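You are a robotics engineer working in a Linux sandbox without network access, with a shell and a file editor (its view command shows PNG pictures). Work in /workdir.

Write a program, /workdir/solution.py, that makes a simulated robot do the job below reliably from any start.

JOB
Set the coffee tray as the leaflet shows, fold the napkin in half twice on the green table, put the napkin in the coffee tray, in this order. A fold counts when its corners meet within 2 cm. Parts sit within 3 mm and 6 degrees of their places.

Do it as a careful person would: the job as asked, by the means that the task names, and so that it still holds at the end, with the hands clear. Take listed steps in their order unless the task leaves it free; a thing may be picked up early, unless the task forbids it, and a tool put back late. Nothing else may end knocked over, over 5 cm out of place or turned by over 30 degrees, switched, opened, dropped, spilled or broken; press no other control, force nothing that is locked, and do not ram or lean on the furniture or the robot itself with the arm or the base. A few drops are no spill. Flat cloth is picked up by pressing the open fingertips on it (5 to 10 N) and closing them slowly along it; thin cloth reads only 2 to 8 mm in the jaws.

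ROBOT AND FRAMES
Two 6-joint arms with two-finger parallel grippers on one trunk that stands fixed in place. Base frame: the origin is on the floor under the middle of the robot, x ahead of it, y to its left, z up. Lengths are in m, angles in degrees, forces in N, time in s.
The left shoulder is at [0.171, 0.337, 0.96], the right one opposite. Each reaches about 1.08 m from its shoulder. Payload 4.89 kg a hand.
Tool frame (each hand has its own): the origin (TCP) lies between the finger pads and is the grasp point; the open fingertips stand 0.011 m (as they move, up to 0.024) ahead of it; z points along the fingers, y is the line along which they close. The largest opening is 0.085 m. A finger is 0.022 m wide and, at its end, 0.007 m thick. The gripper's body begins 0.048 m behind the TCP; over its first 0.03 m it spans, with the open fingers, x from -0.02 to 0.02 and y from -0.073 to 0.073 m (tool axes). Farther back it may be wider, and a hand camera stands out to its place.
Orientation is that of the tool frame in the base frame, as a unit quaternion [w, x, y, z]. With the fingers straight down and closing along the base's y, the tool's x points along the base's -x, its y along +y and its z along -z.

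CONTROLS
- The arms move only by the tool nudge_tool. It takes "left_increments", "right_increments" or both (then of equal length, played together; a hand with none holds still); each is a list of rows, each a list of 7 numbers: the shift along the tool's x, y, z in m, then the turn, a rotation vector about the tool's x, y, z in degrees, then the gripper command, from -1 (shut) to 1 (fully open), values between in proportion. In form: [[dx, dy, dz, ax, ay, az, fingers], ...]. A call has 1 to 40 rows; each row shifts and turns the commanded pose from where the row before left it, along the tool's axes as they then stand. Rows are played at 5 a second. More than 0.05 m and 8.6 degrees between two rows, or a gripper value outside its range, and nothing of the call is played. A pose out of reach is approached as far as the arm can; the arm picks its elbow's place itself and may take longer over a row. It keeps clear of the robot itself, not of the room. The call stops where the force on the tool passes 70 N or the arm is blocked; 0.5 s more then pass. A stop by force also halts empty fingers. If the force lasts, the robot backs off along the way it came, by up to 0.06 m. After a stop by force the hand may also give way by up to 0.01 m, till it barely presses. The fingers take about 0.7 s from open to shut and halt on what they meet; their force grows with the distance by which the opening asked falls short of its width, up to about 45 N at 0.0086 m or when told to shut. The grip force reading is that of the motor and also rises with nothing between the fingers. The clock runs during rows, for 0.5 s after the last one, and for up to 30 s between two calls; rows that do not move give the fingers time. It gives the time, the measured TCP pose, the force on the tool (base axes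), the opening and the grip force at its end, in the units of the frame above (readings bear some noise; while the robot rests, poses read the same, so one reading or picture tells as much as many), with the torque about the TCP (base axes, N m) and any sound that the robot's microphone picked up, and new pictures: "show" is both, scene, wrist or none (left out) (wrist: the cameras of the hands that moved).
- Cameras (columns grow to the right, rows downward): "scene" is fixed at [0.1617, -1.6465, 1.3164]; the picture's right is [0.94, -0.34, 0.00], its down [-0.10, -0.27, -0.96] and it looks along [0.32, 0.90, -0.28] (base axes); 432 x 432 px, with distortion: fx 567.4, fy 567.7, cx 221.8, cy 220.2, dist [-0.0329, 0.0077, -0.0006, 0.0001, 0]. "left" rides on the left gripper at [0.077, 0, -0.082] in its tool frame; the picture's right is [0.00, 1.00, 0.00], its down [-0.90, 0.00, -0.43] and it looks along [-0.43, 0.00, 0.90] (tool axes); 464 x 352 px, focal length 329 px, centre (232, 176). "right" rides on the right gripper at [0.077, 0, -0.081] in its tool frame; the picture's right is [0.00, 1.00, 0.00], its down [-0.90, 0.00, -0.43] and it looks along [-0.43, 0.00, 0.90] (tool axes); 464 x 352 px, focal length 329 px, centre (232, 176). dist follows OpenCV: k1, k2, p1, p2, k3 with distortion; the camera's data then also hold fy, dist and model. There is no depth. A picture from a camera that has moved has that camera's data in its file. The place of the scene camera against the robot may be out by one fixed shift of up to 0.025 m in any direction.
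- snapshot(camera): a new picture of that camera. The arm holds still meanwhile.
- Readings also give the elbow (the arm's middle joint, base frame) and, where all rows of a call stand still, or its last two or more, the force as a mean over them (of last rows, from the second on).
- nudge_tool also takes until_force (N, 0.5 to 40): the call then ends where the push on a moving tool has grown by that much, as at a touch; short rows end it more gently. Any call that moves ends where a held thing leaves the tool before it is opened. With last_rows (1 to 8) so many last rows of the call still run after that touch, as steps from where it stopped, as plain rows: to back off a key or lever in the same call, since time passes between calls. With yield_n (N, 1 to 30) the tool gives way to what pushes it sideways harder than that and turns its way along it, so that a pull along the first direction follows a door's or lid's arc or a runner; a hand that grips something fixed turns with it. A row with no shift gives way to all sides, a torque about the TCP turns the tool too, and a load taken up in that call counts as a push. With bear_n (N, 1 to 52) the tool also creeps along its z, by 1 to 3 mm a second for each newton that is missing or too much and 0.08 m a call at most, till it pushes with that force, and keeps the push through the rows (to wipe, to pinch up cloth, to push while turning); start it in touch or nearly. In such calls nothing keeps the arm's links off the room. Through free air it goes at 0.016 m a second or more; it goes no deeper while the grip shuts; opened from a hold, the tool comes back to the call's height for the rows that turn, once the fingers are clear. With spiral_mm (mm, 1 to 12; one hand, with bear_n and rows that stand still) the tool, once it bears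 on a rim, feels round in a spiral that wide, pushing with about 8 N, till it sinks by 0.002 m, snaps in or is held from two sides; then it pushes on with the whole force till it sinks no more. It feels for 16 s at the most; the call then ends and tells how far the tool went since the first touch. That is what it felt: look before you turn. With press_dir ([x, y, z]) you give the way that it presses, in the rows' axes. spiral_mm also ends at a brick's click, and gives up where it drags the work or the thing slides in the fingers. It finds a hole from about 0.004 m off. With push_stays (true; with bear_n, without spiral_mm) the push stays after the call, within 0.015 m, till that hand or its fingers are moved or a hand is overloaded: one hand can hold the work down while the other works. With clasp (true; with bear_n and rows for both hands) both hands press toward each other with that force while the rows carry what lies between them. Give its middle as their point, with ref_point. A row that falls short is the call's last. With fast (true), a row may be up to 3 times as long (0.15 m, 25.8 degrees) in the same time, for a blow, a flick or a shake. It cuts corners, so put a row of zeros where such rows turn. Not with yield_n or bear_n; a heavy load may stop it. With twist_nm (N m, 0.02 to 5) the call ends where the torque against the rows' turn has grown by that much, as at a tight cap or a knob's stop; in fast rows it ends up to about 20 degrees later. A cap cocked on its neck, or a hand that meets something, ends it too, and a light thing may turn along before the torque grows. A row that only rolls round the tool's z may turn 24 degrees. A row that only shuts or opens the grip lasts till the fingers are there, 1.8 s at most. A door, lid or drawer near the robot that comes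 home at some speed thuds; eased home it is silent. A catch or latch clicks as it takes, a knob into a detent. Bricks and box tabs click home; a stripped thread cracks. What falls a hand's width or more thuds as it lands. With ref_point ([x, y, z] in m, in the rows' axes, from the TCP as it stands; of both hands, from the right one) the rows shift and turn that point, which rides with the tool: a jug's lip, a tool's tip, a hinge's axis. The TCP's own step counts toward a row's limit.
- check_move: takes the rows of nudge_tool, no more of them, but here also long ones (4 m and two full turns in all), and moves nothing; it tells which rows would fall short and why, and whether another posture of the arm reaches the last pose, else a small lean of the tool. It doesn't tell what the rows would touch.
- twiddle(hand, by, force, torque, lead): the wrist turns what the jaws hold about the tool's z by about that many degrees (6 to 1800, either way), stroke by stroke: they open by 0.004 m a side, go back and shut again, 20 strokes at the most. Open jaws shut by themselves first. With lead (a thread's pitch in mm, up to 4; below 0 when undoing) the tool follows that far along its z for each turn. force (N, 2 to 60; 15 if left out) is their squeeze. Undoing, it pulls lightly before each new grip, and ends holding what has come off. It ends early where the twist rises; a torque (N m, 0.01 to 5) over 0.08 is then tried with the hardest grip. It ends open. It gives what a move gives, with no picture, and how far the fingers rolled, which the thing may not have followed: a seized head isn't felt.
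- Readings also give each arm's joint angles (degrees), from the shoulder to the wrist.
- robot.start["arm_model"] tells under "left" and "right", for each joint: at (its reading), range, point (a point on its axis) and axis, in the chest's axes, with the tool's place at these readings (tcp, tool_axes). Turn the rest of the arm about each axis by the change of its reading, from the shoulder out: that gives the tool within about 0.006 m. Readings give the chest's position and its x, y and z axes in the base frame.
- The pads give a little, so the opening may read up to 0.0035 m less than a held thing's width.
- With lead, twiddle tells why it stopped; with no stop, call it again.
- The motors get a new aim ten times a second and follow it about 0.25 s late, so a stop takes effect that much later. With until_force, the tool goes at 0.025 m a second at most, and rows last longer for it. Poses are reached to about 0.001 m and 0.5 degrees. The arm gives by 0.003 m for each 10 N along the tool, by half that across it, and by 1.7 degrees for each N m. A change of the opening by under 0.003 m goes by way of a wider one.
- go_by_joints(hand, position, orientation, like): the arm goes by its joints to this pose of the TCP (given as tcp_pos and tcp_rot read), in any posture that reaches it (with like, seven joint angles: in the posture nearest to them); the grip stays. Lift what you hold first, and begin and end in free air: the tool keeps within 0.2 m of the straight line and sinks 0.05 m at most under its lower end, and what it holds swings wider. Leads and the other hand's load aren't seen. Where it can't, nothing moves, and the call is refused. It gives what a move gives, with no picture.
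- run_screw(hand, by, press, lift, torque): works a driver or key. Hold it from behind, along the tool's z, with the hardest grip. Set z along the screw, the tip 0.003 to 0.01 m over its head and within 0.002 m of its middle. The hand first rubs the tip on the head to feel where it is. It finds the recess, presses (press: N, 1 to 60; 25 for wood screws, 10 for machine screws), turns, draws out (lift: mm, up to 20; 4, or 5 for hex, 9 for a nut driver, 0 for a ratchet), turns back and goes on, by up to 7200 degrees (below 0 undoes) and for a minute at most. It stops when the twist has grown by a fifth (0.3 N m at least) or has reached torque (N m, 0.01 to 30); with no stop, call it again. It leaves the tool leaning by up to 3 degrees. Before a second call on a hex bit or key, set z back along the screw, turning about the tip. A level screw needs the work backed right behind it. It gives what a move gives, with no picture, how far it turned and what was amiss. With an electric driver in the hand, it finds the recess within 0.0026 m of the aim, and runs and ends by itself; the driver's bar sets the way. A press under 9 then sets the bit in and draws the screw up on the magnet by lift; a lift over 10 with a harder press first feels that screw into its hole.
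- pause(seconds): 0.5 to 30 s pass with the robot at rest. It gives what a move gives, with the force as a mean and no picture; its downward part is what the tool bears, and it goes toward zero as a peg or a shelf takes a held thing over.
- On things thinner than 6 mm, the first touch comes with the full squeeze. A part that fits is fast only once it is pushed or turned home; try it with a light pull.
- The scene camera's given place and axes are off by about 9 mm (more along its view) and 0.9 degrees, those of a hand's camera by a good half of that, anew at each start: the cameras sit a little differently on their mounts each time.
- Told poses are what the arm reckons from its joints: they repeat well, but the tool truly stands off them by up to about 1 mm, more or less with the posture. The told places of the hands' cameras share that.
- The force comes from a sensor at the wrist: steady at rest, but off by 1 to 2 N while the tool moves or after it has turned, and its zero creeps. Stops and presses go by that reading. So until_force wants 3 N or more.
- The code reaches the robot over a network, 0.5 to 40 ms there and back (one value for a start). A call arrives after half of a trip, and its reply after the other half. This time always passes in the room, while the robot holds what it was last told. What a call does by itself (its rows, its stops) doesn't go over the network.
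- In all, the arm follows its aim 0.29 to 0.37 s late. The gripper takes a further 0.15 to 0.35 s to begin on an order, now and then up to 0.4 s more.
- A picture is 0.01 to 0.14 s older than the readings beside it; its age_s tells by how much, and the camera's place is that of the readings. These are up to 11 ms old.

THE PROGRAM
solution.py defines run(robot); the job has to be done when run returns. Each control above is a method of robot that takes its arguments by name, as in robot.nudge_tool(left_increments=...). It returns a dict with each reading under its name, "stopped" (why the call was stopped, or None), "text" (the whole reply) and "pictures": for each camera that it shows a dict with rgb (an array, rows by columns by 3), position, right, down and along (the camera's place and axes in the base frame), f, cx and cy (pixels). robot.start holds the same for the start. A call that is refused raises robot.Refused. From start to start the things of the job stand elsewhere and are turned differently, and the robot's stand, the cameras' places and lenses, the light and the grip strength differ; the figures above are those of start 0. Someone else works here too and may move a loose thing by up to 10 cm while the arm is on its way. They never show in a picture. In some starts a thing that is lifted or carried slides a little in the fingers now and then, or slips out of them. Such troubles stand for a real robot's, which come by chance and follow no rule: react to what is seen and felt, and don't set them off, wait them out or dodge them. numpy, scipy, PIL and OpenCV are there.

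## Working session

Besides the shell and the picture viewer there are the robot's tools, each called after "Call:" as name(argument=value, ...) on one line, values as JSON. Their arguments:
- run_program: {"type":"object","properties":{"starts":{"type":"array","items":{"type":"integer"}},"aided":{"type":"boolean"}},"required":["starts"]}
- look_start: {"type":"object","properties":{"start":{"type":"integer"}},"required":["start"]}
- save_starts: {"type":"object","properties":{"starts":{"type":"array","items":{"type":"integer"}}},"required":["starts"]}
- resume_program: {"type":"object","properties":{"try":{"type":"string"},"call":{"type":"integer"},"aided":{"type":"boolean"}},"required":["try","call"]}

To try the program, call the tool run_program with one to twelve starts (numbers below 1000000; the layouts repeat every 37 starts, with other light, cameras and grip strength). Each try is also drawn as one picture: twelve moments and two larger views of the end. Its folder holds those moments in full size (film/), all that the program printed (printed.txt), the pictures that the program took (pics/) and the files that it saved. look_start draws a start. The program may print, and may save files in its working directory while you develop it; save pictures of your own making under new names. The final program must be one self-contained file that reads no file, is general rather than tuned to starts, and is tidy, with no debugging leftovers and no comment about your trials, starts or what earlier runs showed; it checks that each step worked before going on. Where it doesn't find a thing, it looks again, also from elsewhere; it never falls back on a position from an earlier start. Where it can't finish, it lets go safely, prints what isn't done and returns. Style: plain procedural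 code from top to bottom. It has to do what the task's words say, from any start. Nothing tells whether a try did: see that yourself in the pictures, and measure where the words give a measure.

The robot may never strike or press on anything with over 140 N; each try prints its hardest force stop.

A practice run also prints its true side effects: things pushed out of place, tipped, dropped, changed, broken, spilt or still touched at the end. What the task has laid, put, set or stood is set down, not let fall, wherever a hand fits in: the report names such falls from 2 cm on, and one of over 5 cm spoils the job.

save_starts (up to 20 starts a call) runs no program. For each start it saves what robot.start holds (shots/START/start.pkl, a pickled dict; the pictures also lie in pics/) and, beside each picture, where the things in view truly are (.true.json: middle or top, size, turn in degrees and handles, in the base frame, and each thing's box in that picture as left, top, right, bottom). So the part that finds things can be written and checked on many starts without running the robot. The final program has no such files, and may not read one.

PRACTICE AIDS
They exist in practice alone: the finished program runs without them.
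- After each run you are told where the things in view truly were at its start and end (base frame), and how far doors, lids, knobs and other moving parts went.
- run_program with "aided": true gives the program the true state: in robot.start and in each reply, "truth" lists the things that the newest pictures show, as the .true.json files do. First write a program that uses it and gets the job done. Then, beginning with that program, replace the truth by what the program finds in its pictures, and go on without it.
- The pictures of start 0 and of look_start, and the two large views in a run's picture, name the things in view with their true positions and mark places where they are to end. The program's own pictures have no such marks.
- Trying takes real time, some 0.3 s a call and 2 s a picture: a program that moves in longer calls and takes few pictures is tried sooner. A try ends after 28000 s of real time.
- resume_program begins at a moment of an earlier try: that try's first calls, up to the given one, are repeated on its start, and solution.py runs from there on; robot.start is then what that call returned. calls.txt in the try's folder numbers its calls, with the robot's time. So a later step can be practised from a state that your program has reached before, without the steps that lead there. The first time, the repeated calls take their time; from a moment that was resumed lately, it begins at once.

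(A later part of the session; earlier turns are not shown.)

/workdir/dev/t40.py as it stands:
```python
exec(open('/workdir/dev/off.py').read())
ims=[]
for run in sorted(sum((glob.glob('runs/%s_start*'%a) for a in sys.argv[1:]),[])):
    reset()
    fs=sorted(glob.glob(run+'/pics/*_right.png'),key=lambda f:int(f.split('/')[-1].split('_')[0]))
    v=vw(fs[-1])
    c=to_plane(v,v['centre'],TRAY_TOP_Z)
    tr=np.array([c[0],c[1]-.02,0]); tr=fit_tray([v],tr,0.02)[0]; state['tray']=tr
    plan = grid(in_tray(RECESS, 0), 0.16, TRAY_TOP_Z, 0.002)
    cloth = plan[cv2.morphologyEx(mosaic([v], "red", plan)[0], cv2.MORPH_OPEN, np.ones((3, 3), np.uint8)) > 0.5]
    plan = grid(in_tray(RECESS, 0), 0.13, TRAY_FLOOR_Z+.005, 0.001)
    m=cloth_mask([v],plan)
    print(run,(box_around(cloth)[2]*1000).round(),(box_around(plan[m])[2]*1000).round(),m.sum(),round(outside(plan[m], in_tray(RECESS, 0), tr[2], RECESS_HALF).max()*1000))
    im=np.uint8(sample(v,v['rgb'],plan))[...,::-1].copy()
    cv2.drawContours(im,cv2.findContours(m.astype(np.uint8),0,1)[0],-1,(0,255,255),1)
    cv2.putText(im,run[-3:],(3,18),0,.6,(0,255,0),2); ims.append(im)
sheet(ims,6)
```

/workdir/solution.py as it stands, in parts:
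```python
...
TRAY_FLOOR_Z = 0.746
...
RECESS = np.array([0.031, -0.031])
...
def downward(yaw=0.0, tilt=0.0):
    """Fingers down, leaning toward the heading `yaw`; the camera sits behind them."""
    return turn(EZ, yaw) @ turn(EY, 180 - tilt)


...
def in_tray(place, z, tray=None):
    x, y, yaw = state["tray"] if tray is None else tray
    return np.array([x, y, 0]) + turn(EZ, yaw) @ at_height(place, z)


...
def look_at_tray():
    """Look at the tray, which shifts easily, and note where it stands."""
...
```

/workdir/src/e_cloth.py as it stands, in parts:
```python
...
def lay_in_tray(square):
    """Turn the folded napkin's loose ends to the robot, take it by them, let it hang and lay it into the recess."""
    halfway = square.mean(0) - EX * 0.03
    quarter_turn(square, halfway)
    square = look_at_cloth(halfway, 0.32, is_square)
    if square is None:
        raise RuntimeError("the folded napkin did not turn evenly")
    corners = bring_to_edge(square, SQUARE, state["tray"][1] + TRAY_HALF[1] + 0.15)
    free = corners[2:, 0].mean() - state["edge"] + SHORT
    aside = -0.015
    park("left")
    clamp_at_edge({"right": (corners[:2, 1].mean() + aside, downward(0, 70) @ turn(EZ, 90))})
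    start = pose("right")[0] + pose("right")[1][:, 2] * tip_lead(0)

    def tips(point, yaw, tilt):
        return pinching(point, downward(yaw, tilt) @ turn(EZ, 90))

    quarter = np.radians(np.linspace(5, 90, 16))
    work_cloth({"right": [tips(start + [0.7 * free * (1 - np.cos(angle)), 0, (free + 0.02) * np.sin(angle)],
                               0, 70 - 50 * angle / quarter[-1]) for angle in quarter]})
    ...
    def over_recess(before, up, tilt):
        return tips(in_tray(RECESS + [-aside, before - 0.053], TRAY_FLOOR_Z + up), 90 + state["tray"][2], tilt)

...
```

```bash
cd /workdir && python - <<'E'
p='src/e_cloth.py'; s=open(p).read()
s=s.replace('''        raise RuntimeError("the folded napkin did not turn evenly")
''','''        raise RuntimeError("the folded napkin did not turn evenly")
    look_at_tray()
''')
s=s.replace("in_tray(RECESS + [-aside, before - 0.053], TRAY_FLOOR_Z + up)","in_tray(RECESS + [0.009, before - 0.053], TRAY_FLOOR_Z + up)")
s=s.replace("    aside = -0.015\n","").replace("corners[:2, 1].mean() + aside, downward(0, 70)","corners[:2, 1].mean() - 0.015, downward(0, 70)")
open(p,'w').write(s)
E
python dev/build.py && awk 'length>120' solution.py; grep -n -i "dbg" solution.py; python -m pyflakes solution.py 2>/dev/null; sed -n '/^def second_fold/,$p' solution.py; cp solution.py dev/solution_050.py
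sed -i 's/(box_around(plan\[m\])\[2\]\*1000).round(),m.sum()/round(np.sqrt(cloth_mask([v],grid(in_tray(RECESS, 0), 0.16, TRAY_TOP_Z, 0.002)).sum())*2)/' dev/t40.py; python dev/t40.py 039 049 043 | cut -c6-
```

```text
1476 lines
def second_fold(strip):
    """Turn the strip to point away from the robot, take its near end in both hands and lay it on the far end."""
    y = max(state["tray"][1] + TRAY_HALF[1] + 0.2, -0.02)
    corners = bring_to_edge(strip, NAPKIN, y)
    edge = state["edge"]
    ys = {"left": corners[0, 1] - 0.022, "right": corners[0, 1] - 0.128}
    clamp_at_edge({hand: (ys[hand], jaw(hand, -58)) for hand in SIDE})

    def tips(hand, x, z, pitch, aside=0.0):
        return pinching(np.array([x, ys[hand] + aside, z]), jaw(hand, pitch))

    radius, apex = NAPKIN / 2 - OVERHANG + SHORT, edge + 0.03
    rise = [(edge - 0.005, TABLE_Z + 0.03, -55), (apex - 0.045, TABLE_Z + 0.9 * radius, -25),
            (apex, TABLE_Z + radius + 0.012, -5)]
    work_cloth({hand: [tips(hand, *stop) for stop in rise] for hand in SIDE}, step=0.012, swing=5, hold=2)
    far = cloth_corners([look(hand) for hand in SIDE], np.array([apex + 0.1, y]), apex + 0.08)
    if far is None or np.isnan(far[3]).any():
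        raise RuntimeError("the strip's far end was not seen")
    end, aside = far[3, 0] - OVERHANG - 0.009, corners[3, 1] - corners[0, 1]
    for pitch in (15, 10, 5, 0, -5):
        if all(stretch(hand, *tips(hand, end + 0.03, TABLE_Z + 0.05, pitch, aside)[:2]) < REACH for hand in SIDE):
            break
    spans = {"left": end - apex, "right": end - apex + SPRING_BACK}
    arc = {hand: [] for hand in SIDE}
    for hand, share in product(SIDE, np.arange(1, 13) / 12):
        ahead, up = np.sin(share * np.pi / 2), np.cos(share * np.pi / 2)
        bulge = 0.7 + 0.3 / (ahead + up)
        x, z = apex + spans[hand] * bulge * ahead, TABLE_Z + 0.017 + (radius - 0.005) * bulge * up
        arc[hand].append(tips(hand, x, z, -5 + (pitch + 5) * share, aside * share))
    work_cloth(arc, hold=2)
    release(SIDE, 0.018, np.array([0.024, 0, 0.032]))
    square = look_at_cloth(np.array([end + OVERHANG - NAPKIN / 4, y]), 0.32, is_square)
    if square is None:
        raise RuntimeError("the second fold did not come out even")
    return square


def lay_in_tray(square):
    """Turn the folded napkin's loose ends to the robot, take it by them, let it hang and lay it into the recess."""
    halfway = square.mean(0) - EX * 0.03
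    quarter_turn(square, halfway)
    square = look_at_cloth(halfway, 0.32, is_square)
    if square is None:
        raise RuntimeError("the folded napkin did not turn evenly")
    look_at_tray()
    corners = bring_to_edge(square, SQUARE, state["tray"][1] + TRAY_HALF[1] + 0.15)
    free = corners[2:, 0].mean() - state["edge"] + SHORT
    park("left")
    clamp_at_edge({"right": (corners[:2, 1].mean() - 0.015, downward(0, 70) @ turn(EZ, 90))})
    start = pose("right")[0] + pose("right")[1][:, 2] * tip_lead(0)

    def tips(point, yaw, tilt):
        return pinching(point, downward(yaw, tilt) @ turn(EZ, 90))

    quarter = np.radians(np.linspace(5, 90, 16))
    work_cloth({"right": [tips(start + [0.7 * free * (1 - np.cos(angle)), 0, (free + 0.02) * np.sin(angle)],
                               0, 70 - 50 * angle / quarter[-1]) for angle in quarter]})
    work_cloth(shifted(["right"], EZ * 0.11), step=0.025, hold=2)

    def over_recess(before, up, tilt):
        return tips(in_tray(RECESS + [0.009, before - 0.053], TRAY_FLOOR_Z + up), 90 + state["tray"][2], tilt)

    work_cloth({"right": [over_recess(0.135, 0.24, 20)]}, step=0.025, swing=5, hold=3)
    work_cloth({"right": [over_recess(0.135, free + 0.005, 20)]}, step=0.02, hold=2)
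    # The cloth is drawn taut and a little past its place, so that its corners land pointing outward.
    sweep = [(0.085, free - 0.012, 35), (0.03, 0.085, 55), (-0.004, 0.052, 60), (-0.008, 0.035, 55), (0, 0.011, 47)]
    work_cloth({"right": [over_recess(*stop) for stop in sweep]}, step=0.009, hold=1)
    rotation = pose("right")[1]
    work_cloth(shifted(["right"], upper_side(rotation) * 0.008, 0.02), False, rows=3)
    release(["right"], 0.02, -rotation[:, 2] * 0.05)


# ----------------------------------------------------------------- the job

def check_tray():
    """See that every part still stands in its place and that the napkin lies folded within the recess."""
    view = look_at_tray()
    plan = grid(in_tray(RECESS, 0), 0.16, TRAY_TOP_Z, 0.002)
    checks = plan[cv2.morphologyEx(mosaic([view], "red", plan)[0], cv2.MORPH_OPEN, np.ones((3, 3), np.uint8)) > 0.5]
    if len(checks) < 200 or outside(checks, in_tray(RECESS, 0), state["tray"][2], RECESS_HALF).max() > 0.01:
        raise RuntimeError("the napkin does not lie within the tray's recess")
    if abs(np.sqrt(cloth_mask([view], plan).sum()) * 0.002 - NAPKIN / 2) > 0.015:
        raise RuntimeError("the napkin did not stay folded")
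    for kind, place, z in LEAFLET[1:]:
        foot, clear = locate(view, kind, in_tray(place, z), 0.008)
        if clear < 0.35 or norm(foot - in_tray(place, z)) > 0.005:
            raise RuntimeError(f"the {kind} was not seen in its place at the end")


def stand_down():
    """Lower whatever is held until it rests, let go and draw the hands back."""
    holding = [hand for hand in SIDE if opening(hand) > state["grip"][hand] + 0.001]
    if holding:
        drop = min(pose(hand)[0][2] for hand in holding) - TABLE_Z - 0.02
        try_move(shifted(holding, -EZ * max(drop, 0)), step=0.01, until_force=5)
    for hand in SIDE:
        if pose(hand)[0][2] < TRAVEL_Z - 0.002:
            try_move(shifted([hand], 0, min(OPEN, opening(hand) + 0.016)), rows=3, hold=2)
            try_move(shifted([hand], -0.07 * pose(hand)[1][:, 2]), step=0.012)


def run(robot):
    state.update(robot=robot, pose={}, green={}, loose=[], placed=[], grip={hand: OPEN for hand in SIDE},
                 mount={hand: np.zeros(6) for hand in SIDE})
    take_reply(robot.start, {})
    to_do = ["set the coffee tray", "fold the napkin twice", "lay the napkin in the tray"]
    try:
        survey_table()
        set_tray()
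        to_do.pop(0)
        square = second_fold(first_fold())
        to_do.pop(0)
        lay_in_tray(square)
        check_tray()
        print("Done: the tray is set and the folded napkin lies in it.")
    except Exception as trouble:
        print(f"Stopped because {trouble}. Not done: {', '.join(to_do)}.")
        stand_down()
    for hand in SIDE:
        try_move({hand: way_to(hand, rest_place(hand), downward(), OPEN)}, step=0.048, swing=8.4)
039_start111 [135. 143.] 149 -9
039_start116 [138. 130.] 150 -14
039_start124 [132. 128.] 146 -8
039_start126 [115. 134.] 147 -8
039_start129 [134. 133.] 149 -12
039_start131 [135. 132.] 148 -10
039_start134 [131. 136.] 145 -5
039_start137 [134. 138.] 147 -4
039_start144 [127. 124.] 138 -15
039_start145 [131. 138.] 148 -7
039_start146 [131. 129.] 147 -14
039_start147 [134. 128.] 150 -9
043_start15 [124. 124.] 143 -19
043_start2 [129. 130.] 146 -13
043_start22 [123. 133.] 142 -13
043_start33 [147. 129.] 149 -10
043_start5 [126. 126.] 148 -16
043_start8 [130. 132.] 152 -8
049_start13 [148. 133.] 151 -8
049_start17 [148. 130.] 148 -11
049_start2 [148. 131.] 151 -10
049_start20 [145. 125.] 145 -17
049_start22 [126. 127.] 147 -14
049_start28 [129. 127.] 149 -10
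049_start31 [144. 127.] 147 -14
049_start33 [130. 130.] 148 -9
049_start34 [129. 129.] 149 -8
049_start35 [148. 131.] 150 -10
049_start4 [124. 128.] 145 -14
049_start7 [146. 129.] 150 -11
```

```bash
cd /workdir && sed -i 's#\* 0.002 - NAPKIN / 2) > 0.015#* 0.002 - NAPKIN / 2) > 0.011#' src/z_main.py && python dev/build.py && cp solution.py dev/solution_050.py && rm -rf src_049 && cp -r src src_050 && grep -c DBG solution.py
```

```text
1476 lines
0
```

Call:
run_program(starts=[149,150,151,152,154,155,156,157,158,159,160,162])

```text
start 149: the program ran to its end; ended at 519 s after 246 calls; force stops 0; side effects: none; picture: runs/050_start149/film.png
truly, at the start (base frame, m): coffee beaker middle [0.755, 0.154, 0.768], turned 100.0 degrees; coffee beaker middle [0.786, 0.396, 0.768], turned 22.0 degrees; coffee beaker middle [0.958, 0.271, 0.768], turned 120.0 degrees; sugar pot middle [0.664, 0.311, 0.763], turned -179.0 degrees; sugar pot lid middle [0.866, 0.147, 0.755], turned -71.0 degrees; milk carafe middle [0.793, 0.236, 0.783], turned 94.0 degrees; napkin middle [0.825, -0.057, 0.74], its own corners [[0.655, 0.085, 0.741], [0.682, -0.216, 0.741], [0.985, -0.194, 0.741], [0.958, 0.107, 0.741]], 100% lying open; green table top [0.985, -0.07, 0.74], turned -90.0 degrees; coffee tray top [0.841, -0.411, 0.746], turned -90.0 degrees; coffee tray middle [0.81, -0.38, 0.749], turned -90.0 degrees
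truly, at the end (base frame, m): coffee beaker middle [0.708, -0.286, 0.774], turned 73.0 degrees; coffee beaker middle [0.708, -0.381, 0.774], turned -41.0 degrees; coffee beaker middle [0.708, -0.476, 0.774], turned 58.0 degrees; sugar pot middle [0.886, -0.273, 0.769], turned 142.0 degrees; sugar pot lid middle [0.887, -0.273, 0.8], turned -96.0 degrees; milk carafe middle [0.796, -0.273, 0.789], turned 64.0 degrees; napkin middle [0.84, -0.424, 0.749], its own corners [[0.917, -0.488, 0.749], [0.912, -0.491, 0.747], [0.913, -0.492, 0.748], [0.913, -0.49, 0.749]], 28% lying open; green table top [0.985, -0.07, 0.74], turned -90.0 degrees; coffee tray top [0.841, -0.411, 0.746], turned -90.0 degrees
Done: the tray is set and the folded napkin lies in it.

start 150: the program ran to its end; ended at 641 s after 306 calls; force stops 0; side effects: none; picture: runs/050_start150/film.png
truly, at the start (base frame, m): coffee beaker middle [0.773, 0.38, 0.768], turned 50.0 degrees; coffee beaker middle [0.731, 0.297, 0.768], turned 147.0 degrees; coffee beaker middle [0.885, 0.443, 0.768], turned -74.0 degrees; sugar pot middle [0.983, 0.382, 0.763], turned -176.0 degrees; sugar pot lid middle [0.85, 0.247, 0.755], turned 75.0 degrees; milk carafe middle [0.776, 0.462, 0.783], turned -116.0 degrees; napkin middle [0.806, 0.041, 0.74], its own corners [[0.644, 0.192, 0.741], [0.655, -0.11, 0.741], [0.958, -0.105, 0.741], [0.947, 0.198, 0.741]], 100% lying open; green table top [0.985, 0.03, 0.74], turned -90.0 degrees; coffee tray top [0.841, -0.311, 0.746], turned -90.0 degrees; coffee tray middle [0.81, -0.28, 0.749], turned -90.0 degrees
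truly, at the end (base frame, m): coffee beaker middle [0.704, -0.282, 0.774], turned 11.0 degrees; coffee beaker middle [0.705, -0.187, 0.774], turned 124.0 degrees; coffee beaker middle [0.707, -0.377, 0.774], turned -135.0 degrees; sugar pot middle [0.883, -0.172, 0.769], turned 141.0 degrees; sugar pot lid middle [0.883, -0.173, 0.8], turned 40.0 degrees; milk carafe middle [0.793, -0.173, 0.789], turned 155.0 degrees; napkin middle [0.837, -0.322, 0.75], its own corners [[0.915, -0.387, 0.749], [0.907, -0.389, 0.747], [0.908, -0.391, 0.748], [0.909, -0.391, 0.748]], 29% lying open; green table top [0.985, 0.03, 0.74], turned -90.0 degrees
Done: the tray is set and the folded napkin lies in it.

start 151: the program ran to its end; ended at 457 s after 224 calls; force stops 0; side effects: none; picture: runs/050_start151/film.png
truly, at the start (base frame, m): coffee beaker middle [0.668, 0.148, 0.768], turned -173.0 degrees; coffee beaker middle [0.815, 0.132, 0.768], turned 20.0 degrees; coffee beaker middle [0.705, 0.28, 0.768], turned 98.0 degrees; sugar pot middle [0.884, 0.322, 0.763], turned -67.0 degrees; sugar pot lid middle [0.781, 0.395, 0.755], turned 24.0 degrees; milk carafe middle [0.936, 0.145, 0.783], turned -100.0 degrees; napkin middle [0.822, -0.111, 0.74], its own corners [[0.656, 0.036, 0.741], [0.675, -0.266, 0.741], [0.978, -0.253, 0.741], [0.959, 0.049, 0.741]], 100% lying open; green table top [0.935, -0.12, 0.74], turned -90.0 degrees; coffee tray top [0.791, -0.461, 0.746], turned -90.0 degrees; coffee tray middle [0.76, -0.43, 0.749], turned -90.0 degrees
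truly, at the end (base frame, m): coffee beaker middle [0.657, -0.336, 0.774], turned 151.0 degrees; coffee beaker middle [0.657, -0.431, 0.774], turned -17.0 degrees; coffee beaker middle [0.658, -0.527, 0.774], turned 50.0 degrees; sugar pot middle [0.835, -0.323, 0.769], turned -128.0 degrees; sugar pot lid middle [0.836, -0.323, 0.8], turned -40.0 degrees; milk carafe middle [0.745, -0.323, 0.789], turned -148.0 degrees; napkin middle [0.824, -0.117, 0.741], its own corners [[0.657, 0.023, 0.741], [0.702, -0.275, 0.741], [0.957, -0.264, 0.741], [0.961, 0.038, 0.741]], 98% lying open; green table top [0.935, -0.12, 0.74], turned -90.0 degrees; coffee tray top [0.791, -0.462, 0.746], turned -90.0 degrees; coffee tray middle [0.76, -0.431, 0.749], turned -90.0 degrees
Stopped because the napkin does not lie spread out. Not done: fold the napkin twice, lay the napkin in the tray.

start 152: the program ran to its end; ended at 612 s after 286 calls; force stops 0; side effects: none; picture: runs/050_start152/film.png
truly, at the start (base frame, m): coffee beaker middle [0.879, 0.397, 0.768], turned 55.0 degrees; coffee beaker middle [0.665, 0.362, 0.768], turned -83.0 degrees; coffee beaker middle [0.697, 0.251, 0.768], turned -93.0 degrees; sugar pot middle [0.786, 0.253, 0.763], turned 154.0 degrees; sugar pot lid middle [0.724, 0.571, 0.755], turned 120.0 degrees; milk carafe middle [0.725, 0.436, 0.783], turned -12.0 degrees; napkin middle [0.768, 0.038, 0.74], its own corners [[0.599, 0.182, 0.741], [0.624, -0.12, 0.741], [0.927, -0.1, 0.741], [0.902, 0.201, 0.741]], 100% lying open; green table top [0.935, 0.03, 0.74], turned -90.0 degrees; coffee tray top [0.791, -0.311, 0.746], turned -90.0 degrees; coffee tray middle [0.76, -0.28, 0.749], turned -90.0 degrees
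truly, at the end (base frame, m): coffee beaker middle [0.654, -0.372, 0.774], turned -7.0 degrees; coffee beaker middle [0.655, -0.278, 0.774], turned -122.0 degrees; coffee beaker middle [0.656, -0.183, 0.774], turned -118.0 degrees; sugar pot middle [0.834, -0.171, 0.769], turned 127.0 degrees; sugar pot lid middle [0.834, -0.171, 0.8], turned 56.0 degrees; milk carafe middle [0.744, -0.171, 0.789], turned -62.0 degrees; napkin middle [0.789, -0.315, 0.75], its own corners [[0.867, -0.38, 0.748], [0.855, -0.386, 0.747], [0.857, -0.389, 0.748], [0.864, -0.381, 0.748]], 28% lying open; green table top [0.935, 0.03, 0.74], turned -90.0 degrees; coffee tray top [0.788, -0.31, 0.746], turned -91.0 degrees
Done: the tray is set and the folded napkin lies in it.

start 154: the program ran to its end; ended at 274 s after 141 calls; force stops 0; side effects: none; picture: runs/050_start154/film.png
truly, at the start (base frame, m): coffee beaker middle [0.766, 0.453, 0.768], turned -93.0 degrees; coffee beaker middle [0.768, 0.21, 0.768], turned 80.0 degrees; coffee beaker middle [0.66, 0.215, 0.768], turned -172.0 degrees; sugar pot middle [0.944, 0.26, 0.763], turned -73.0 degrees; sugar pot lid middle [0.642, 0.415, 0.755], turned 172.0 degrees; milk carafe middle [0.821, 0.334, 0.783], turned 144.0 degrees; napkin middle [0.758, -0.018, 0.74], its own corners [[0.598, 0.136, 0.741], [0.604, -0.167, 0.741], [0.908, -0.166, 0.741], [0.902, 0.137, 0.741]], 100% lying open; green table top [0.935, -0.02, 0.74], turned -90.0 degrees; coffee tray top [0.791, -0.361, 0.746], turned -90.0 degrees; coffee tray middle [0.76, -0.33, 0.749], turned -90.0 degrees
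truly, at the end (base frame, m): coffee beaker middle [0.766, 0.453, 0.768], turned -93.0 degrees; coffee beaker middle [0.768, 0.21, 0.768], turned 80.0 degrees; coffee beaker middle [0.66, 0.215, 0.768], turned -172.0 degrees; sugar pot middle [0.833, -0.222, 0.769], turned -152.0 degrees; sugar pot lid middle [0.832, -0.221, 0.8], turned 81.0 degrees; milk carafe middle [0.609, 0.207, 0.764], turned 174.0 degrees; napkin middle [0.758, -0.018, 0.74], its own corners [[0.598, 0.136, 0.741], [0.604, -0.167, 0.741], [0.908, -0.166, 0.741], [0.902, 0.137, 0.741]], 100% lying open; green table top [0.935, -0.02, 0.74], turned -90.0 degrees; coffee tray top [0.79, -0.361, 0.746], turned -90.0 degrees
Stopped because the fallen carafe cannot be reached. Not done: set the coffee tray, fold the napkin twice, lay the napkin in the tray.

start 155: the program ran to its end; ended at 671 s after 308 calls; force stops 0; side effects: none; picture: runs/050_start155/film.png
truly, at the start (base frame, m): coffee beaker middle [0.703, 0.231, 0.768], turned 29.0 degrees; coffee beaker middle [1.019, 0.412, 0.768], turned -39.0 degrees; coffee beaker middle [0.695, 0.351, 0.768], turned 103.0 degrees; sugar pot middle [0.831, 0.214, 0.763], turned -68.0 degrees; sugar pot lid middle [0.888, 0.351, 0.755], turned -104.0 degrees; milk carafe middle [0.804, 0.468, 0.783], turned 114.0 degrees; napkin middle [0.837, -0.018, 0.74], its own corners [[0.677, 0.135, 0.741], [0.684, -0.167, 0.741], [0.988, -0.165, 0.741], [0.98, 0.137, 0.741]], 100% lying open; green table top [0.985, -0.02, 0.74], turned -90.0 degrees; coffee tray top [0.841, -0.361, 0.746], turned -90.0 degrees; coffee tray middle [0.81, -0.33, 0.749], turned -90.0 degrees
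truly, at the end (base frame, m): coffee beaker middle [0.709, -0.236, 0.774], turned -1.0 degrees; coffee beaker middle [0.705, -0.425, 0.774], turned -105.0 degrees; coffee beaker middle [0.706, -0.33, 0.774], turned 61.0 degrees; sugar pot middle [0.888, -0.226, 0.769], turned -70.0 degrees; sugar pot lid middle [0.887, -0.227, 0.8], turned -116.0 degrees; milk carafe middle [0.798, -0.224, 0.789], turned 94.0 degrees; napkin middle [0.837, -0.373, 0.749], its own corners [[0.909, -0.441, 0.749], [0.904, -0.447, 0.747], [0.904, -0.449, 0.747], [0.901, -0.446, 0.749]], 29% lying open; green table top [0.985, -0.02, 0.74], turned -90.0 degrees; coffee tray top [0.84, -0.364, 0.746], turned -91.0 degrees
Done: the tray is set and the folded napkin lies in it.

start 156: the program ran to its end; ended at 590 s after 279 calls; force stops 0; side effects: none; picture: runs/050_start156/film.png
truly, at the start (base frame, m): coffee beaker middle [0.812, 0.334, 0.768], turned -34.0 degrees; coffee beaker middle [0.683, 0.328, 0.768], turned -173.0 degrees; coffee beaker middle [0.693, 0.544, 0.768], turned -128.0 degrees; sugar pot middle [0.693, 0.249, 0.763], turned -133.0 degrees; sugar pot lid middle [0.818, 0.474, 0.755], turned -40.0 degrees; milk carafe middle [0.743, 0.424, 0.783], turned -176.0 degrees; napkin middle [0.827, 0.038, 0.74], its own corners [[0.671, 0.195, 0.741], [0.67, -0.107, 0.741], [0.974, -0.113, 0.741], [0.974, 0.189, 0.741]], 100% lying open; green table top [0.985, 0.03, 0.74], turned -90.0 degrees; coffee tray top [0.841, -0.311, 0.746], turned -90.0 degrees; coffee tray middle [0.81, -0.28, 0.749], turned -90.0 degrees
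truly, at the end (base frame, m): coffee beaker middle [0.708, -0.28, 0.774], turned -72.0 degrees; coffee beaker middle [0.706, -0.185, 0.774], turned 156.0 degrees; coffee beaker middle [0.707, -0.374, 0.774], turned 166.0 degrees; sugar pot middle [0.884, -0.172, 0.769], turned -173.0 degrees; sugar pot lid middle [0.885, -0.172, 0.8], turned -92.0 degrees; milk carafe middle [0.794, -0.172, 0.789], turned 94.0 degrees; napkin middle [0.845, -0.318, 0.749], its own corners [[0.92, -0.385, 0.748], [0.911, -0.39, 0.747], [0.912, -0.39, 0.748], [0.916, -0.388, 0.748]], 28% lying open; green table top [0.985, 0.03, 0.74], turned -90.0 degrees; coffee tray top [0.841, -0.311, 0.746], turned -90.0 degrees
Done: the tray is set and the folded napkin lies in it.

start 157: the program ran to its end; ended at 601 s after 275 calls; force stops 0; side effects: none; picture: runs/050_start157/film.png
truly, at the start (base frame, m): coffee beaker middle [0.642, 0.37, 0.768], turned -168.0 degrees; coffee beaker middle [0.714, 0.285, 0.768], turned 173.0 degrees; coffee beaker middle [0.733, 0.206, 0.768], turned 114.0 degrees; sugar pot middle [0.854, 0.248, 0.763], turned 171.0 degrees; sugar pot lid middle [0.765, 0.455, 0.755], turned 45.0 degrees; milk carafe middle [0.869, 0.414, 0.783], turned -48.0 degrees; napkin middle [0.786, 0.004, 0.74], its own corners [[0.622, 0.154, 0.741], [0.636, -0.148, 0.741], [0.94, -0.14, 0.741], [0.926, 0.162, 0.741]], 100% lying open; green table top [0.935, -0.02, 0.74], turned -90.0 degrees; coffee tray top [0.791, -0.361, 0.746], turned -90.0 degrees; coffee tray middle [0.76, -0.33, 0.749], turned -90.0 degrees
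truly, at the end (base frame, m): coffee beaker middle [0.654, -0.419, 0.774], turned 138.0 degrees; coffee beaker middle [0.654, -0.325, 0.774], turned 136.0 degrees; coffee beaker middle [0.654, -0.229, 0.774], turned 69.0 degrees; sugar pot middle [0.832, -0.217, 0.769], turned 123.0 degrees; sugar pot lid middle [0.832, -0.218, 0.8], turned -14.0 degrees; milk carafe middle [0.744, -0.217, 0.789], turned -97.0 degrees; napkin middle [0.787, -0.363, 0.75], its own corners [[0.864, -0.427, 0.749], [0.855, -0.434, 0.747], [0.856, -0.435, 0.748], [0.86, -0.428, 0.748]], 29% lying open; green table top [0.935, -0.02, 0.74], turned -90.0 degrees; coffee tray top [0.788, -0.357, 0.746], turned -90.0 degrees
Done: the tray is set and the folded napkin lies in it.

start 158: the program ran to its end; ended at 582 s after 268 calls; force stops 0; side effects: none; picture: runs/050_start158/film.png
truly, at the start (base frame, m): coffee beaker middle [0.794, 0.397, 0.768], turned -26.0 degrees; coffee beaker middle [0.707, 0.195, 0.768], turned 102.0 degrees; coffee beaker middle [0.714, 0.356, 0.768], turned -74.0 degrees; sugar pot middle [0.628, 0.272, 0.763], turned -112.0 degrees; sugar pot lid middle [0.703, 0.098, 0.755], turned -138.0 degrees; milk carafe middle [0.875, 0.174, 0.783], turned -170.0 degrees; napkin middle [0.786, -0.096, 0.74], its own corners [[0.622, 0.054, 0.741], [0.636, -0.248, 0.741], [0.94, -0.24, 0.741], [0.926, 0.062, 0.741]], 100% lying open; green table top [0.935, -0.12, 0.74], turned -90.0 degrees; coffee tray top [0.791, -0.461, 0.746], turned -90.0 degrees; coffee tray middle [0.76, -0.43, 0.749], turned -90.0 degrees
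truly, at the end (base frame, m): coffee beaker middle [0.656, -0.526, 0.774], turned -96.0 degrees; coffee beaker middle [0.659, -0.336, 0.774], turned 67.0 degrees; coffee beaker middle [0.657, -0.431, 0.774], turned -143.0 degrees; sugar pot middle [0.837, -0.327, 0.769], turned -158.0 degrees; sugar pot lid middle [0.837, -0.327, 0.8], turned -171.0 degrees; milk carafe middle [0.748, -0.324, 0.789], turned 141.0 degrees; napkin middle [0.785, -0.473, 0.749], its own corners [[0.861, -0.541, 0.748], [0.858, -0.542, 0.747], [0.856, -0.545, 0.747], [0.854, -0.542, 0.748]], 28% lying open; green table top [0.935, -0.12, 0.74], turned -90.0 degrees; coffee tray top [0.791, -0.464, 0.746], turned -91.0 degrees; coffee tray middle [0.76, -0.433, 0.749], turned -91.0 degrees
Done: the tray is set and the folded napkin lies in it.

start 159: the program ran to its end; ended at 590 s after 278 calls; force stops 0; side effects: none; picture: runs/050_start159/film.png
truly, at the start (base frame, m): coffee beaker middle [0.64, 0.257, 0.768], turned 98.0 degrees; coffee beaker middle [0.613, 0.377, 0.768], turned 143.0 degrees; coffee beaker middle [0.704, 0.511, 0.768], turned -69.0 degrees; sugar pot middle [0.798, 0.389, 0.763], turned -154.0 degrees; sugar pot lid middle [0.809, 0.523, 0.755], turned -113.0 degrees; milk carafe middle [0.743, 0.266, 0.783], turned 41.0 degrees; napkin middle [0.746, 0.03, 0.74], its own corners [[0.585, 0.182, 0.741], [0.594, -0.12, 0.741], [0.897, -0.116, 0.741], [0.888, 0.186, 0.741]], 100% lying open; green table top [0.935, 0.03, 0.74], turned -90.0 degrees; coffee tray top [0.791, -0.311, 0.746], turned -90.0 degrees; coffee tray middle [0.76, -0.28, 0.749], turned -90.0 degrees
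truly, at the end (base frame, m): coffee beaker middle [0.66, -0.183, 0.774], turned 69.0 degrees; coffee beaker middle [0.658, -0.278, 0.774], turned 101.0 degrees; coffee beaker middle [0.657, -0.373, 0.774], turned -140.0 degrees; sugar pot middle [0.838, -0.172, 0.769], turned -143.0 degrees; sugar pot lid middle [0.839, -0.171, 0.8], turned -132.0 degrees; milk carafe middle [0.748, -0.171, 0.789], turned 15.0 degrees; napkin middle [0.79, -0.317, 0.75], its own corners [[0.864, -0.382, 0.749], [0.859, -0.389, 0.747], [0.86, -0.392, 0.748], [0.861, -0.383, 0.748]], 27% lying open; green table top [0.935, 0.03, 0.74], turned -90.0 degrees; coffee tray top [0.791, -0.311, 0.746], turned -91.0 degrees
Done: the tray is set and the folded napkin lies in it.

start 160: the program ran to its end; ended at 599 s after 272 calls; force stops 0; side effects: none; picture: runs/050_start160/film.png
truly, at the start (base frame, m): coffee beaker middle [0.739, 0.196, 0.768], turned 25.0 degrees; coffee beaker middle [0.848, 0.2, 0.768], turned -45.0 degrees; coffee beaker middle [0.658, 0.271, 0.768], turned -58.0 degrees; sugar pot middle [0.8, 0.375, 0.763], turned 36.0 degrees; sugar pot lid middle [0.77, 0.496, 0.755], turned 78.0 degrees; milk carafe middle [0.644, 0.161, 0.783], turned 69.0 degrees; napkin middle [0.764, -0.064, 0.74], its own corners [[0.604, 0.089, 0.741], [0.611, -0.213, 0.741], [0.915, -0.211, 0.741], [0.907, 0.091, 0.741]], 100% lying open; green table top [0.935, -0.07, 0.74], turned -90.0 degrees; coffee tray top [0.791, -0.411, 0.746], turned -90.0 degrees; coffee tray middle [0.76, -0.38, 0.749], turned -90.0 degrees
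truly, at the end (base frame, m): coffee beaker middle [0.658, -0.38, 0.774], turned -13.0 degrees; coffee beaker middle [0.654, -0.472, 0.774], turned -107.0 degrees; coffee beaker middle [0.663, -0.284, 0.774], turned -96.0 degrees; sugar pot middle [0.842, -0.279, 0.769], turned -122.0 degrees; sugar pot lid middle [0.842, -0.279, 0.8], turned -77.0 degrees; milk carafe middle [0.752, -0.274, 0.789], turned 33.0 degrees; napkin middle [0.789, -0.422, 0.75], its own corners [[0.867, -0.486, 0.748], [0.861, -0.49, 0.747], [0.861, -0.493, 0.748], [0.863, -0.488, 0.748]], 27% lying open; green table top [0.935, -0.07, 0.74], turned -90.0 degrees; coffee tray middle [0.761, -0.383, 0.749], turned -93.0 degrees
Done: the tray is set and the folded napkin lies in it.

start 162: the program ran to its end; ended at 613 s after 285 calls; force stops 0; side effects: none; picture: runs/050_start162/film.png
truly, at the start (base frame, m): coffee beaker middle [0.638, 0.212, 0.768], turned -151.0 degrees; coffee beaker middle [0.753, 0.157, 0.768], turned -149.0 degrees; coffee beaker middle [0.67, 0.33, 0.768], turned 5.0 degrees; sugar pot middle [0.945, 0.144, 0.763], turned -26.0 degrees; sugar pot lid middle [0.78, 0.424, 0.755], turned 19.0 degrees; milk carafe middle [0.623, 0.098, 0.783], turned 158.0 degrees; napkin middle [0.772, -0.102, 0.74], its own corners [[0.609, 0.049, 0.741], [0.621, -0.253, 0.741], [0.925, -0.247, 0.741], [0.913, 0.055, 0.741]], 100% lying open; green table top [0.935, -0.12, 0.74], turned -90.0 degrees; coffee tray top [0.791, -0.461, 0.746], turned -90.0 degrees; coffee tray middle [0.76, -0.43, 0.749], turned -90.0 degrees
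truly, at the end (base frame, m): coffee beaker middle [0.661, -0.333, 0.774], turned 170.0 degrees; coffee beaker middle [0.66, -0.428, 0.774], turned 170.0 degrees; coffee beaker middle [0.658, -0.523, 0.774], turned -31.0 degrees; sugar pot middle [0.839, -0.323, 0.769], turned -49.0 degrees; sugar pot lid middle [0.838, -0.324, 0.8], turned -36.0 degrees; milk carafe middle [0.75, -0.322, 0.789], turned 123.0 degrees; napkin middle [0.788, -0.47, 0.75], its own corners [[0.867, -0.533, 0.749], [0.859, -0.539, 0.747], [0.86, -0.541, 0.748], [0.862, -0.537, 0.748]], 28% lying open; green table top [0.935, -0.12, 0.74], turned -90.0 degrees; coffee tray top [0.793, -0.461, 0.746], turned -91.0 degrees; coffee tray middle [0.762, -0.429, 0.749], turned -91.0 degrees
Done: the tray is set and the folded napkin lies in it.
```

```bash
cd /workdir && tail -45 runs/050_start151/calls.txt | cut -c1-100 | column -c 200; tail -50 runs/050_start154/calls.txt | cut -c1-100 | column -c 200; python - <<'E'
import cv2,glob,numpy as np
for s,n,o in ((151,12,'m'),(154,20,'m2')):
    fs=sorted([f for f in glob.glob(f'runs/050_start{s}/pics/*.png') if 'scene' not in f],key=lambda f:int(f.split('/')[-1].split('_')[0]))[-n:]
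    ims=[]
    for f in fs:
        i=cv2.imread(f); cv2.putText(i,f.split('/')[-1],(3,18),0,.6,(0,255,255),2); ims.append(cv2.resize(i,None,fx=.85,fy=.85,interpolation=cv2.INTER_AREA))
    cv2.imwrite(f'dev/{o}.png',np.vstack([np.hstack(ims[i:i+4]) for i in range(0,n,4)]))
E
```

```text
bash: column: command not found
bash: column: command not found
```

View /workdir/dev/m.png

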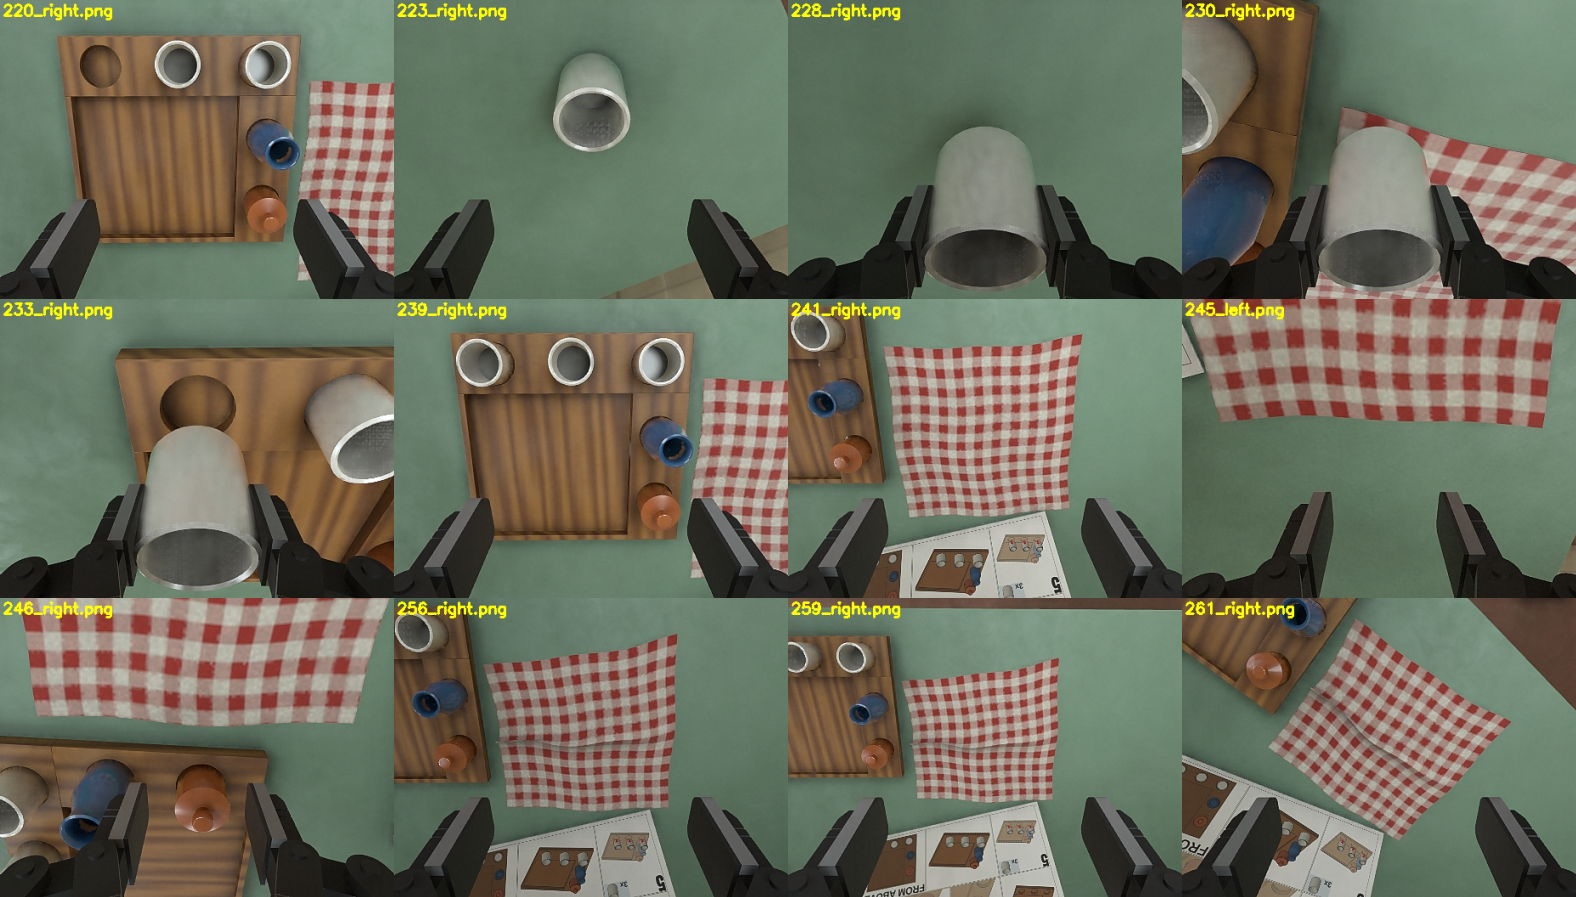

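View /workdir/dev/m2.png

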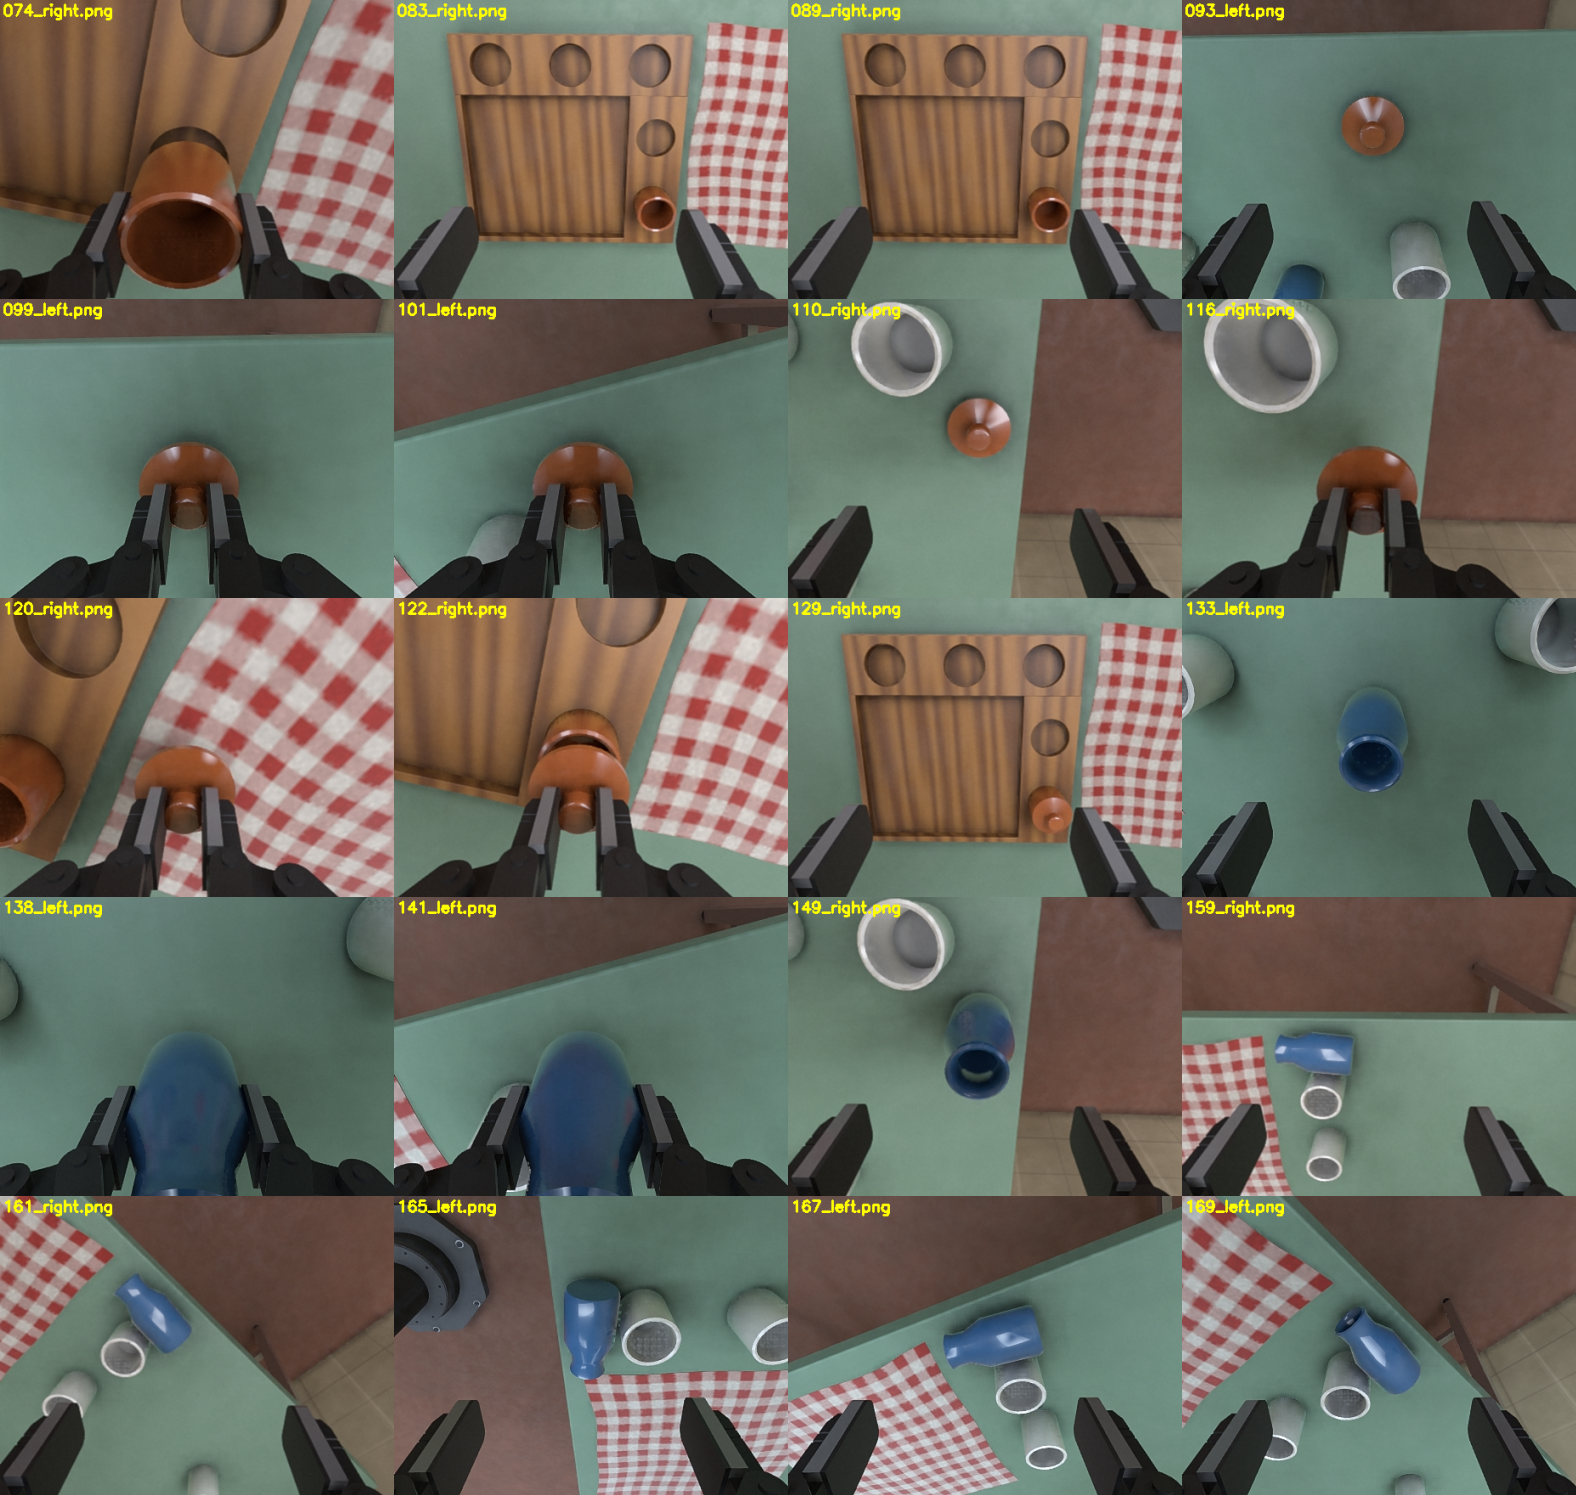

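```bash
cd /workdir && tail -26 runs/050_start151/calls.txt | tr '\n' ';'; echo; echo; tail -38 runs/050_start154/calls.txt | tr '\n' ';'; echo; ls runs/050_start154/film runs/050_start151/film; cat runs/050_start154/printed.txt; grep -h "RES pinch" runs/0[345]*/log.txt | sort | uniq -c | sort -k1 -n -r | head -40
```

```text
199 411.8 s nudge_tool;200 413.6 s nudge_tool;201 415.4 s nudge_tool;202 415.5 s snapshot;203 417.9 s nudge_tool;204 417.9 s snapshot;205 421.3 s nudge_tool;206 426.4 s nudge_tool;207 426.5 s snapshot;208 426.5 s snapshot;209 429.2 s nudge_tool;210 431.0 s nudge_tool;211 434.5 s nudge_tool;212 436.0 s nudge_tool;213 437.9 s nudge_tool;214 440.6 s nudge_tool;215 441.9 s nudge_tool;216 445.6 s nudge_tool;217 448.7 s nudge_tool;218 448.8 s snapshot;219 450.4 s nudge_tool;220 450.4 s snapshot;221 452.6 s nudge_tool;222 452.6 s snapshot;223 453.9 s nudge_tool;224 457.0 s nudge_tool;

104 196.5 s snapshot;105 198.9 s nudge_tool;106 202.4 s nudge_tool;107 202.5 s snapshot;108 204.5 s nudge_tool;109 208.2 s nudge_tool;110 210.4 s nudge_tool;111 212.2 s nudge_tool;112 212.3 s snapshot;113 216.9 s nudge_tool;114 217.0 s snapshot;115 219.8 s nudge_tool;116 221.4 s nudge_tool;117 222.8 s nudge_tool;118 223.9 s nudge_tool;119 227.2 s nudge_tool;120 232.9 s nudge_tool;121 232.9 s snapshot;122 234.9 s nudge_tool;123 238.5 s nudge_tool;124 241.2 s nudge_tool;125 243.6 s nudge_tool;126 245.4 s nudge_tool;127 246.9 s nudge_tool;128 248.3 s nudge_tool;129 251.4 s nudge_tool;130 251.4 s snapshot;131 253.5 s nudge_tool;132 253.6 s snapshot;133 258.1 s nudge_tool;134 262.2 s nudge_tool;135 262.2 s snapshot;136 264.9 s nudge_tool;137 264.9 s snapshot;138 267.7 s nudge_tool;139 267.7 s snapshot;140 273.1 s nudge_tool;141 273.9 s nudge_tool;
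runs/050_start151/film:
00_0s.png
01_30s.png
02_51s.png
03_76s.png
04_103s.png
05_126s.png
06_167s.png
07_200s.png
08_258s.png
09_324s.png
10_381s.png
11_457s.png

runs/050_start154/film:
00_0s.png
01_20s.png
02_37s.png
03_52s.png
04_73s.png
05_90s.png
06_116s.png
07_139s.png
08_169s.png
09_189s.png
10_233s.png
11_274s.png
Stopped because the fallen carafe cannot be reached. Not done: set the coffee tray, fold the napkin twice, lay the napkin in the tray.
     17 RES pinch [0.0019, 0.0019]
     16 RES pinch [0.002, 0.002]
      4 RES pinch [0.0021, 0.0021]
      2 RES pinch [0.0023, 0.0023]
      1 RES pinch [0.0026, 0.0019]
      1 RES pinch [0.0025, 0.0022]
      1 RES pinch [0.0022, 0.0025]
      1 RES pinch [0.0021, 0.0024]
      1 RES pinch [0.002, 0.0023]
      1 RES pinch [0.0017, 0.002]
```

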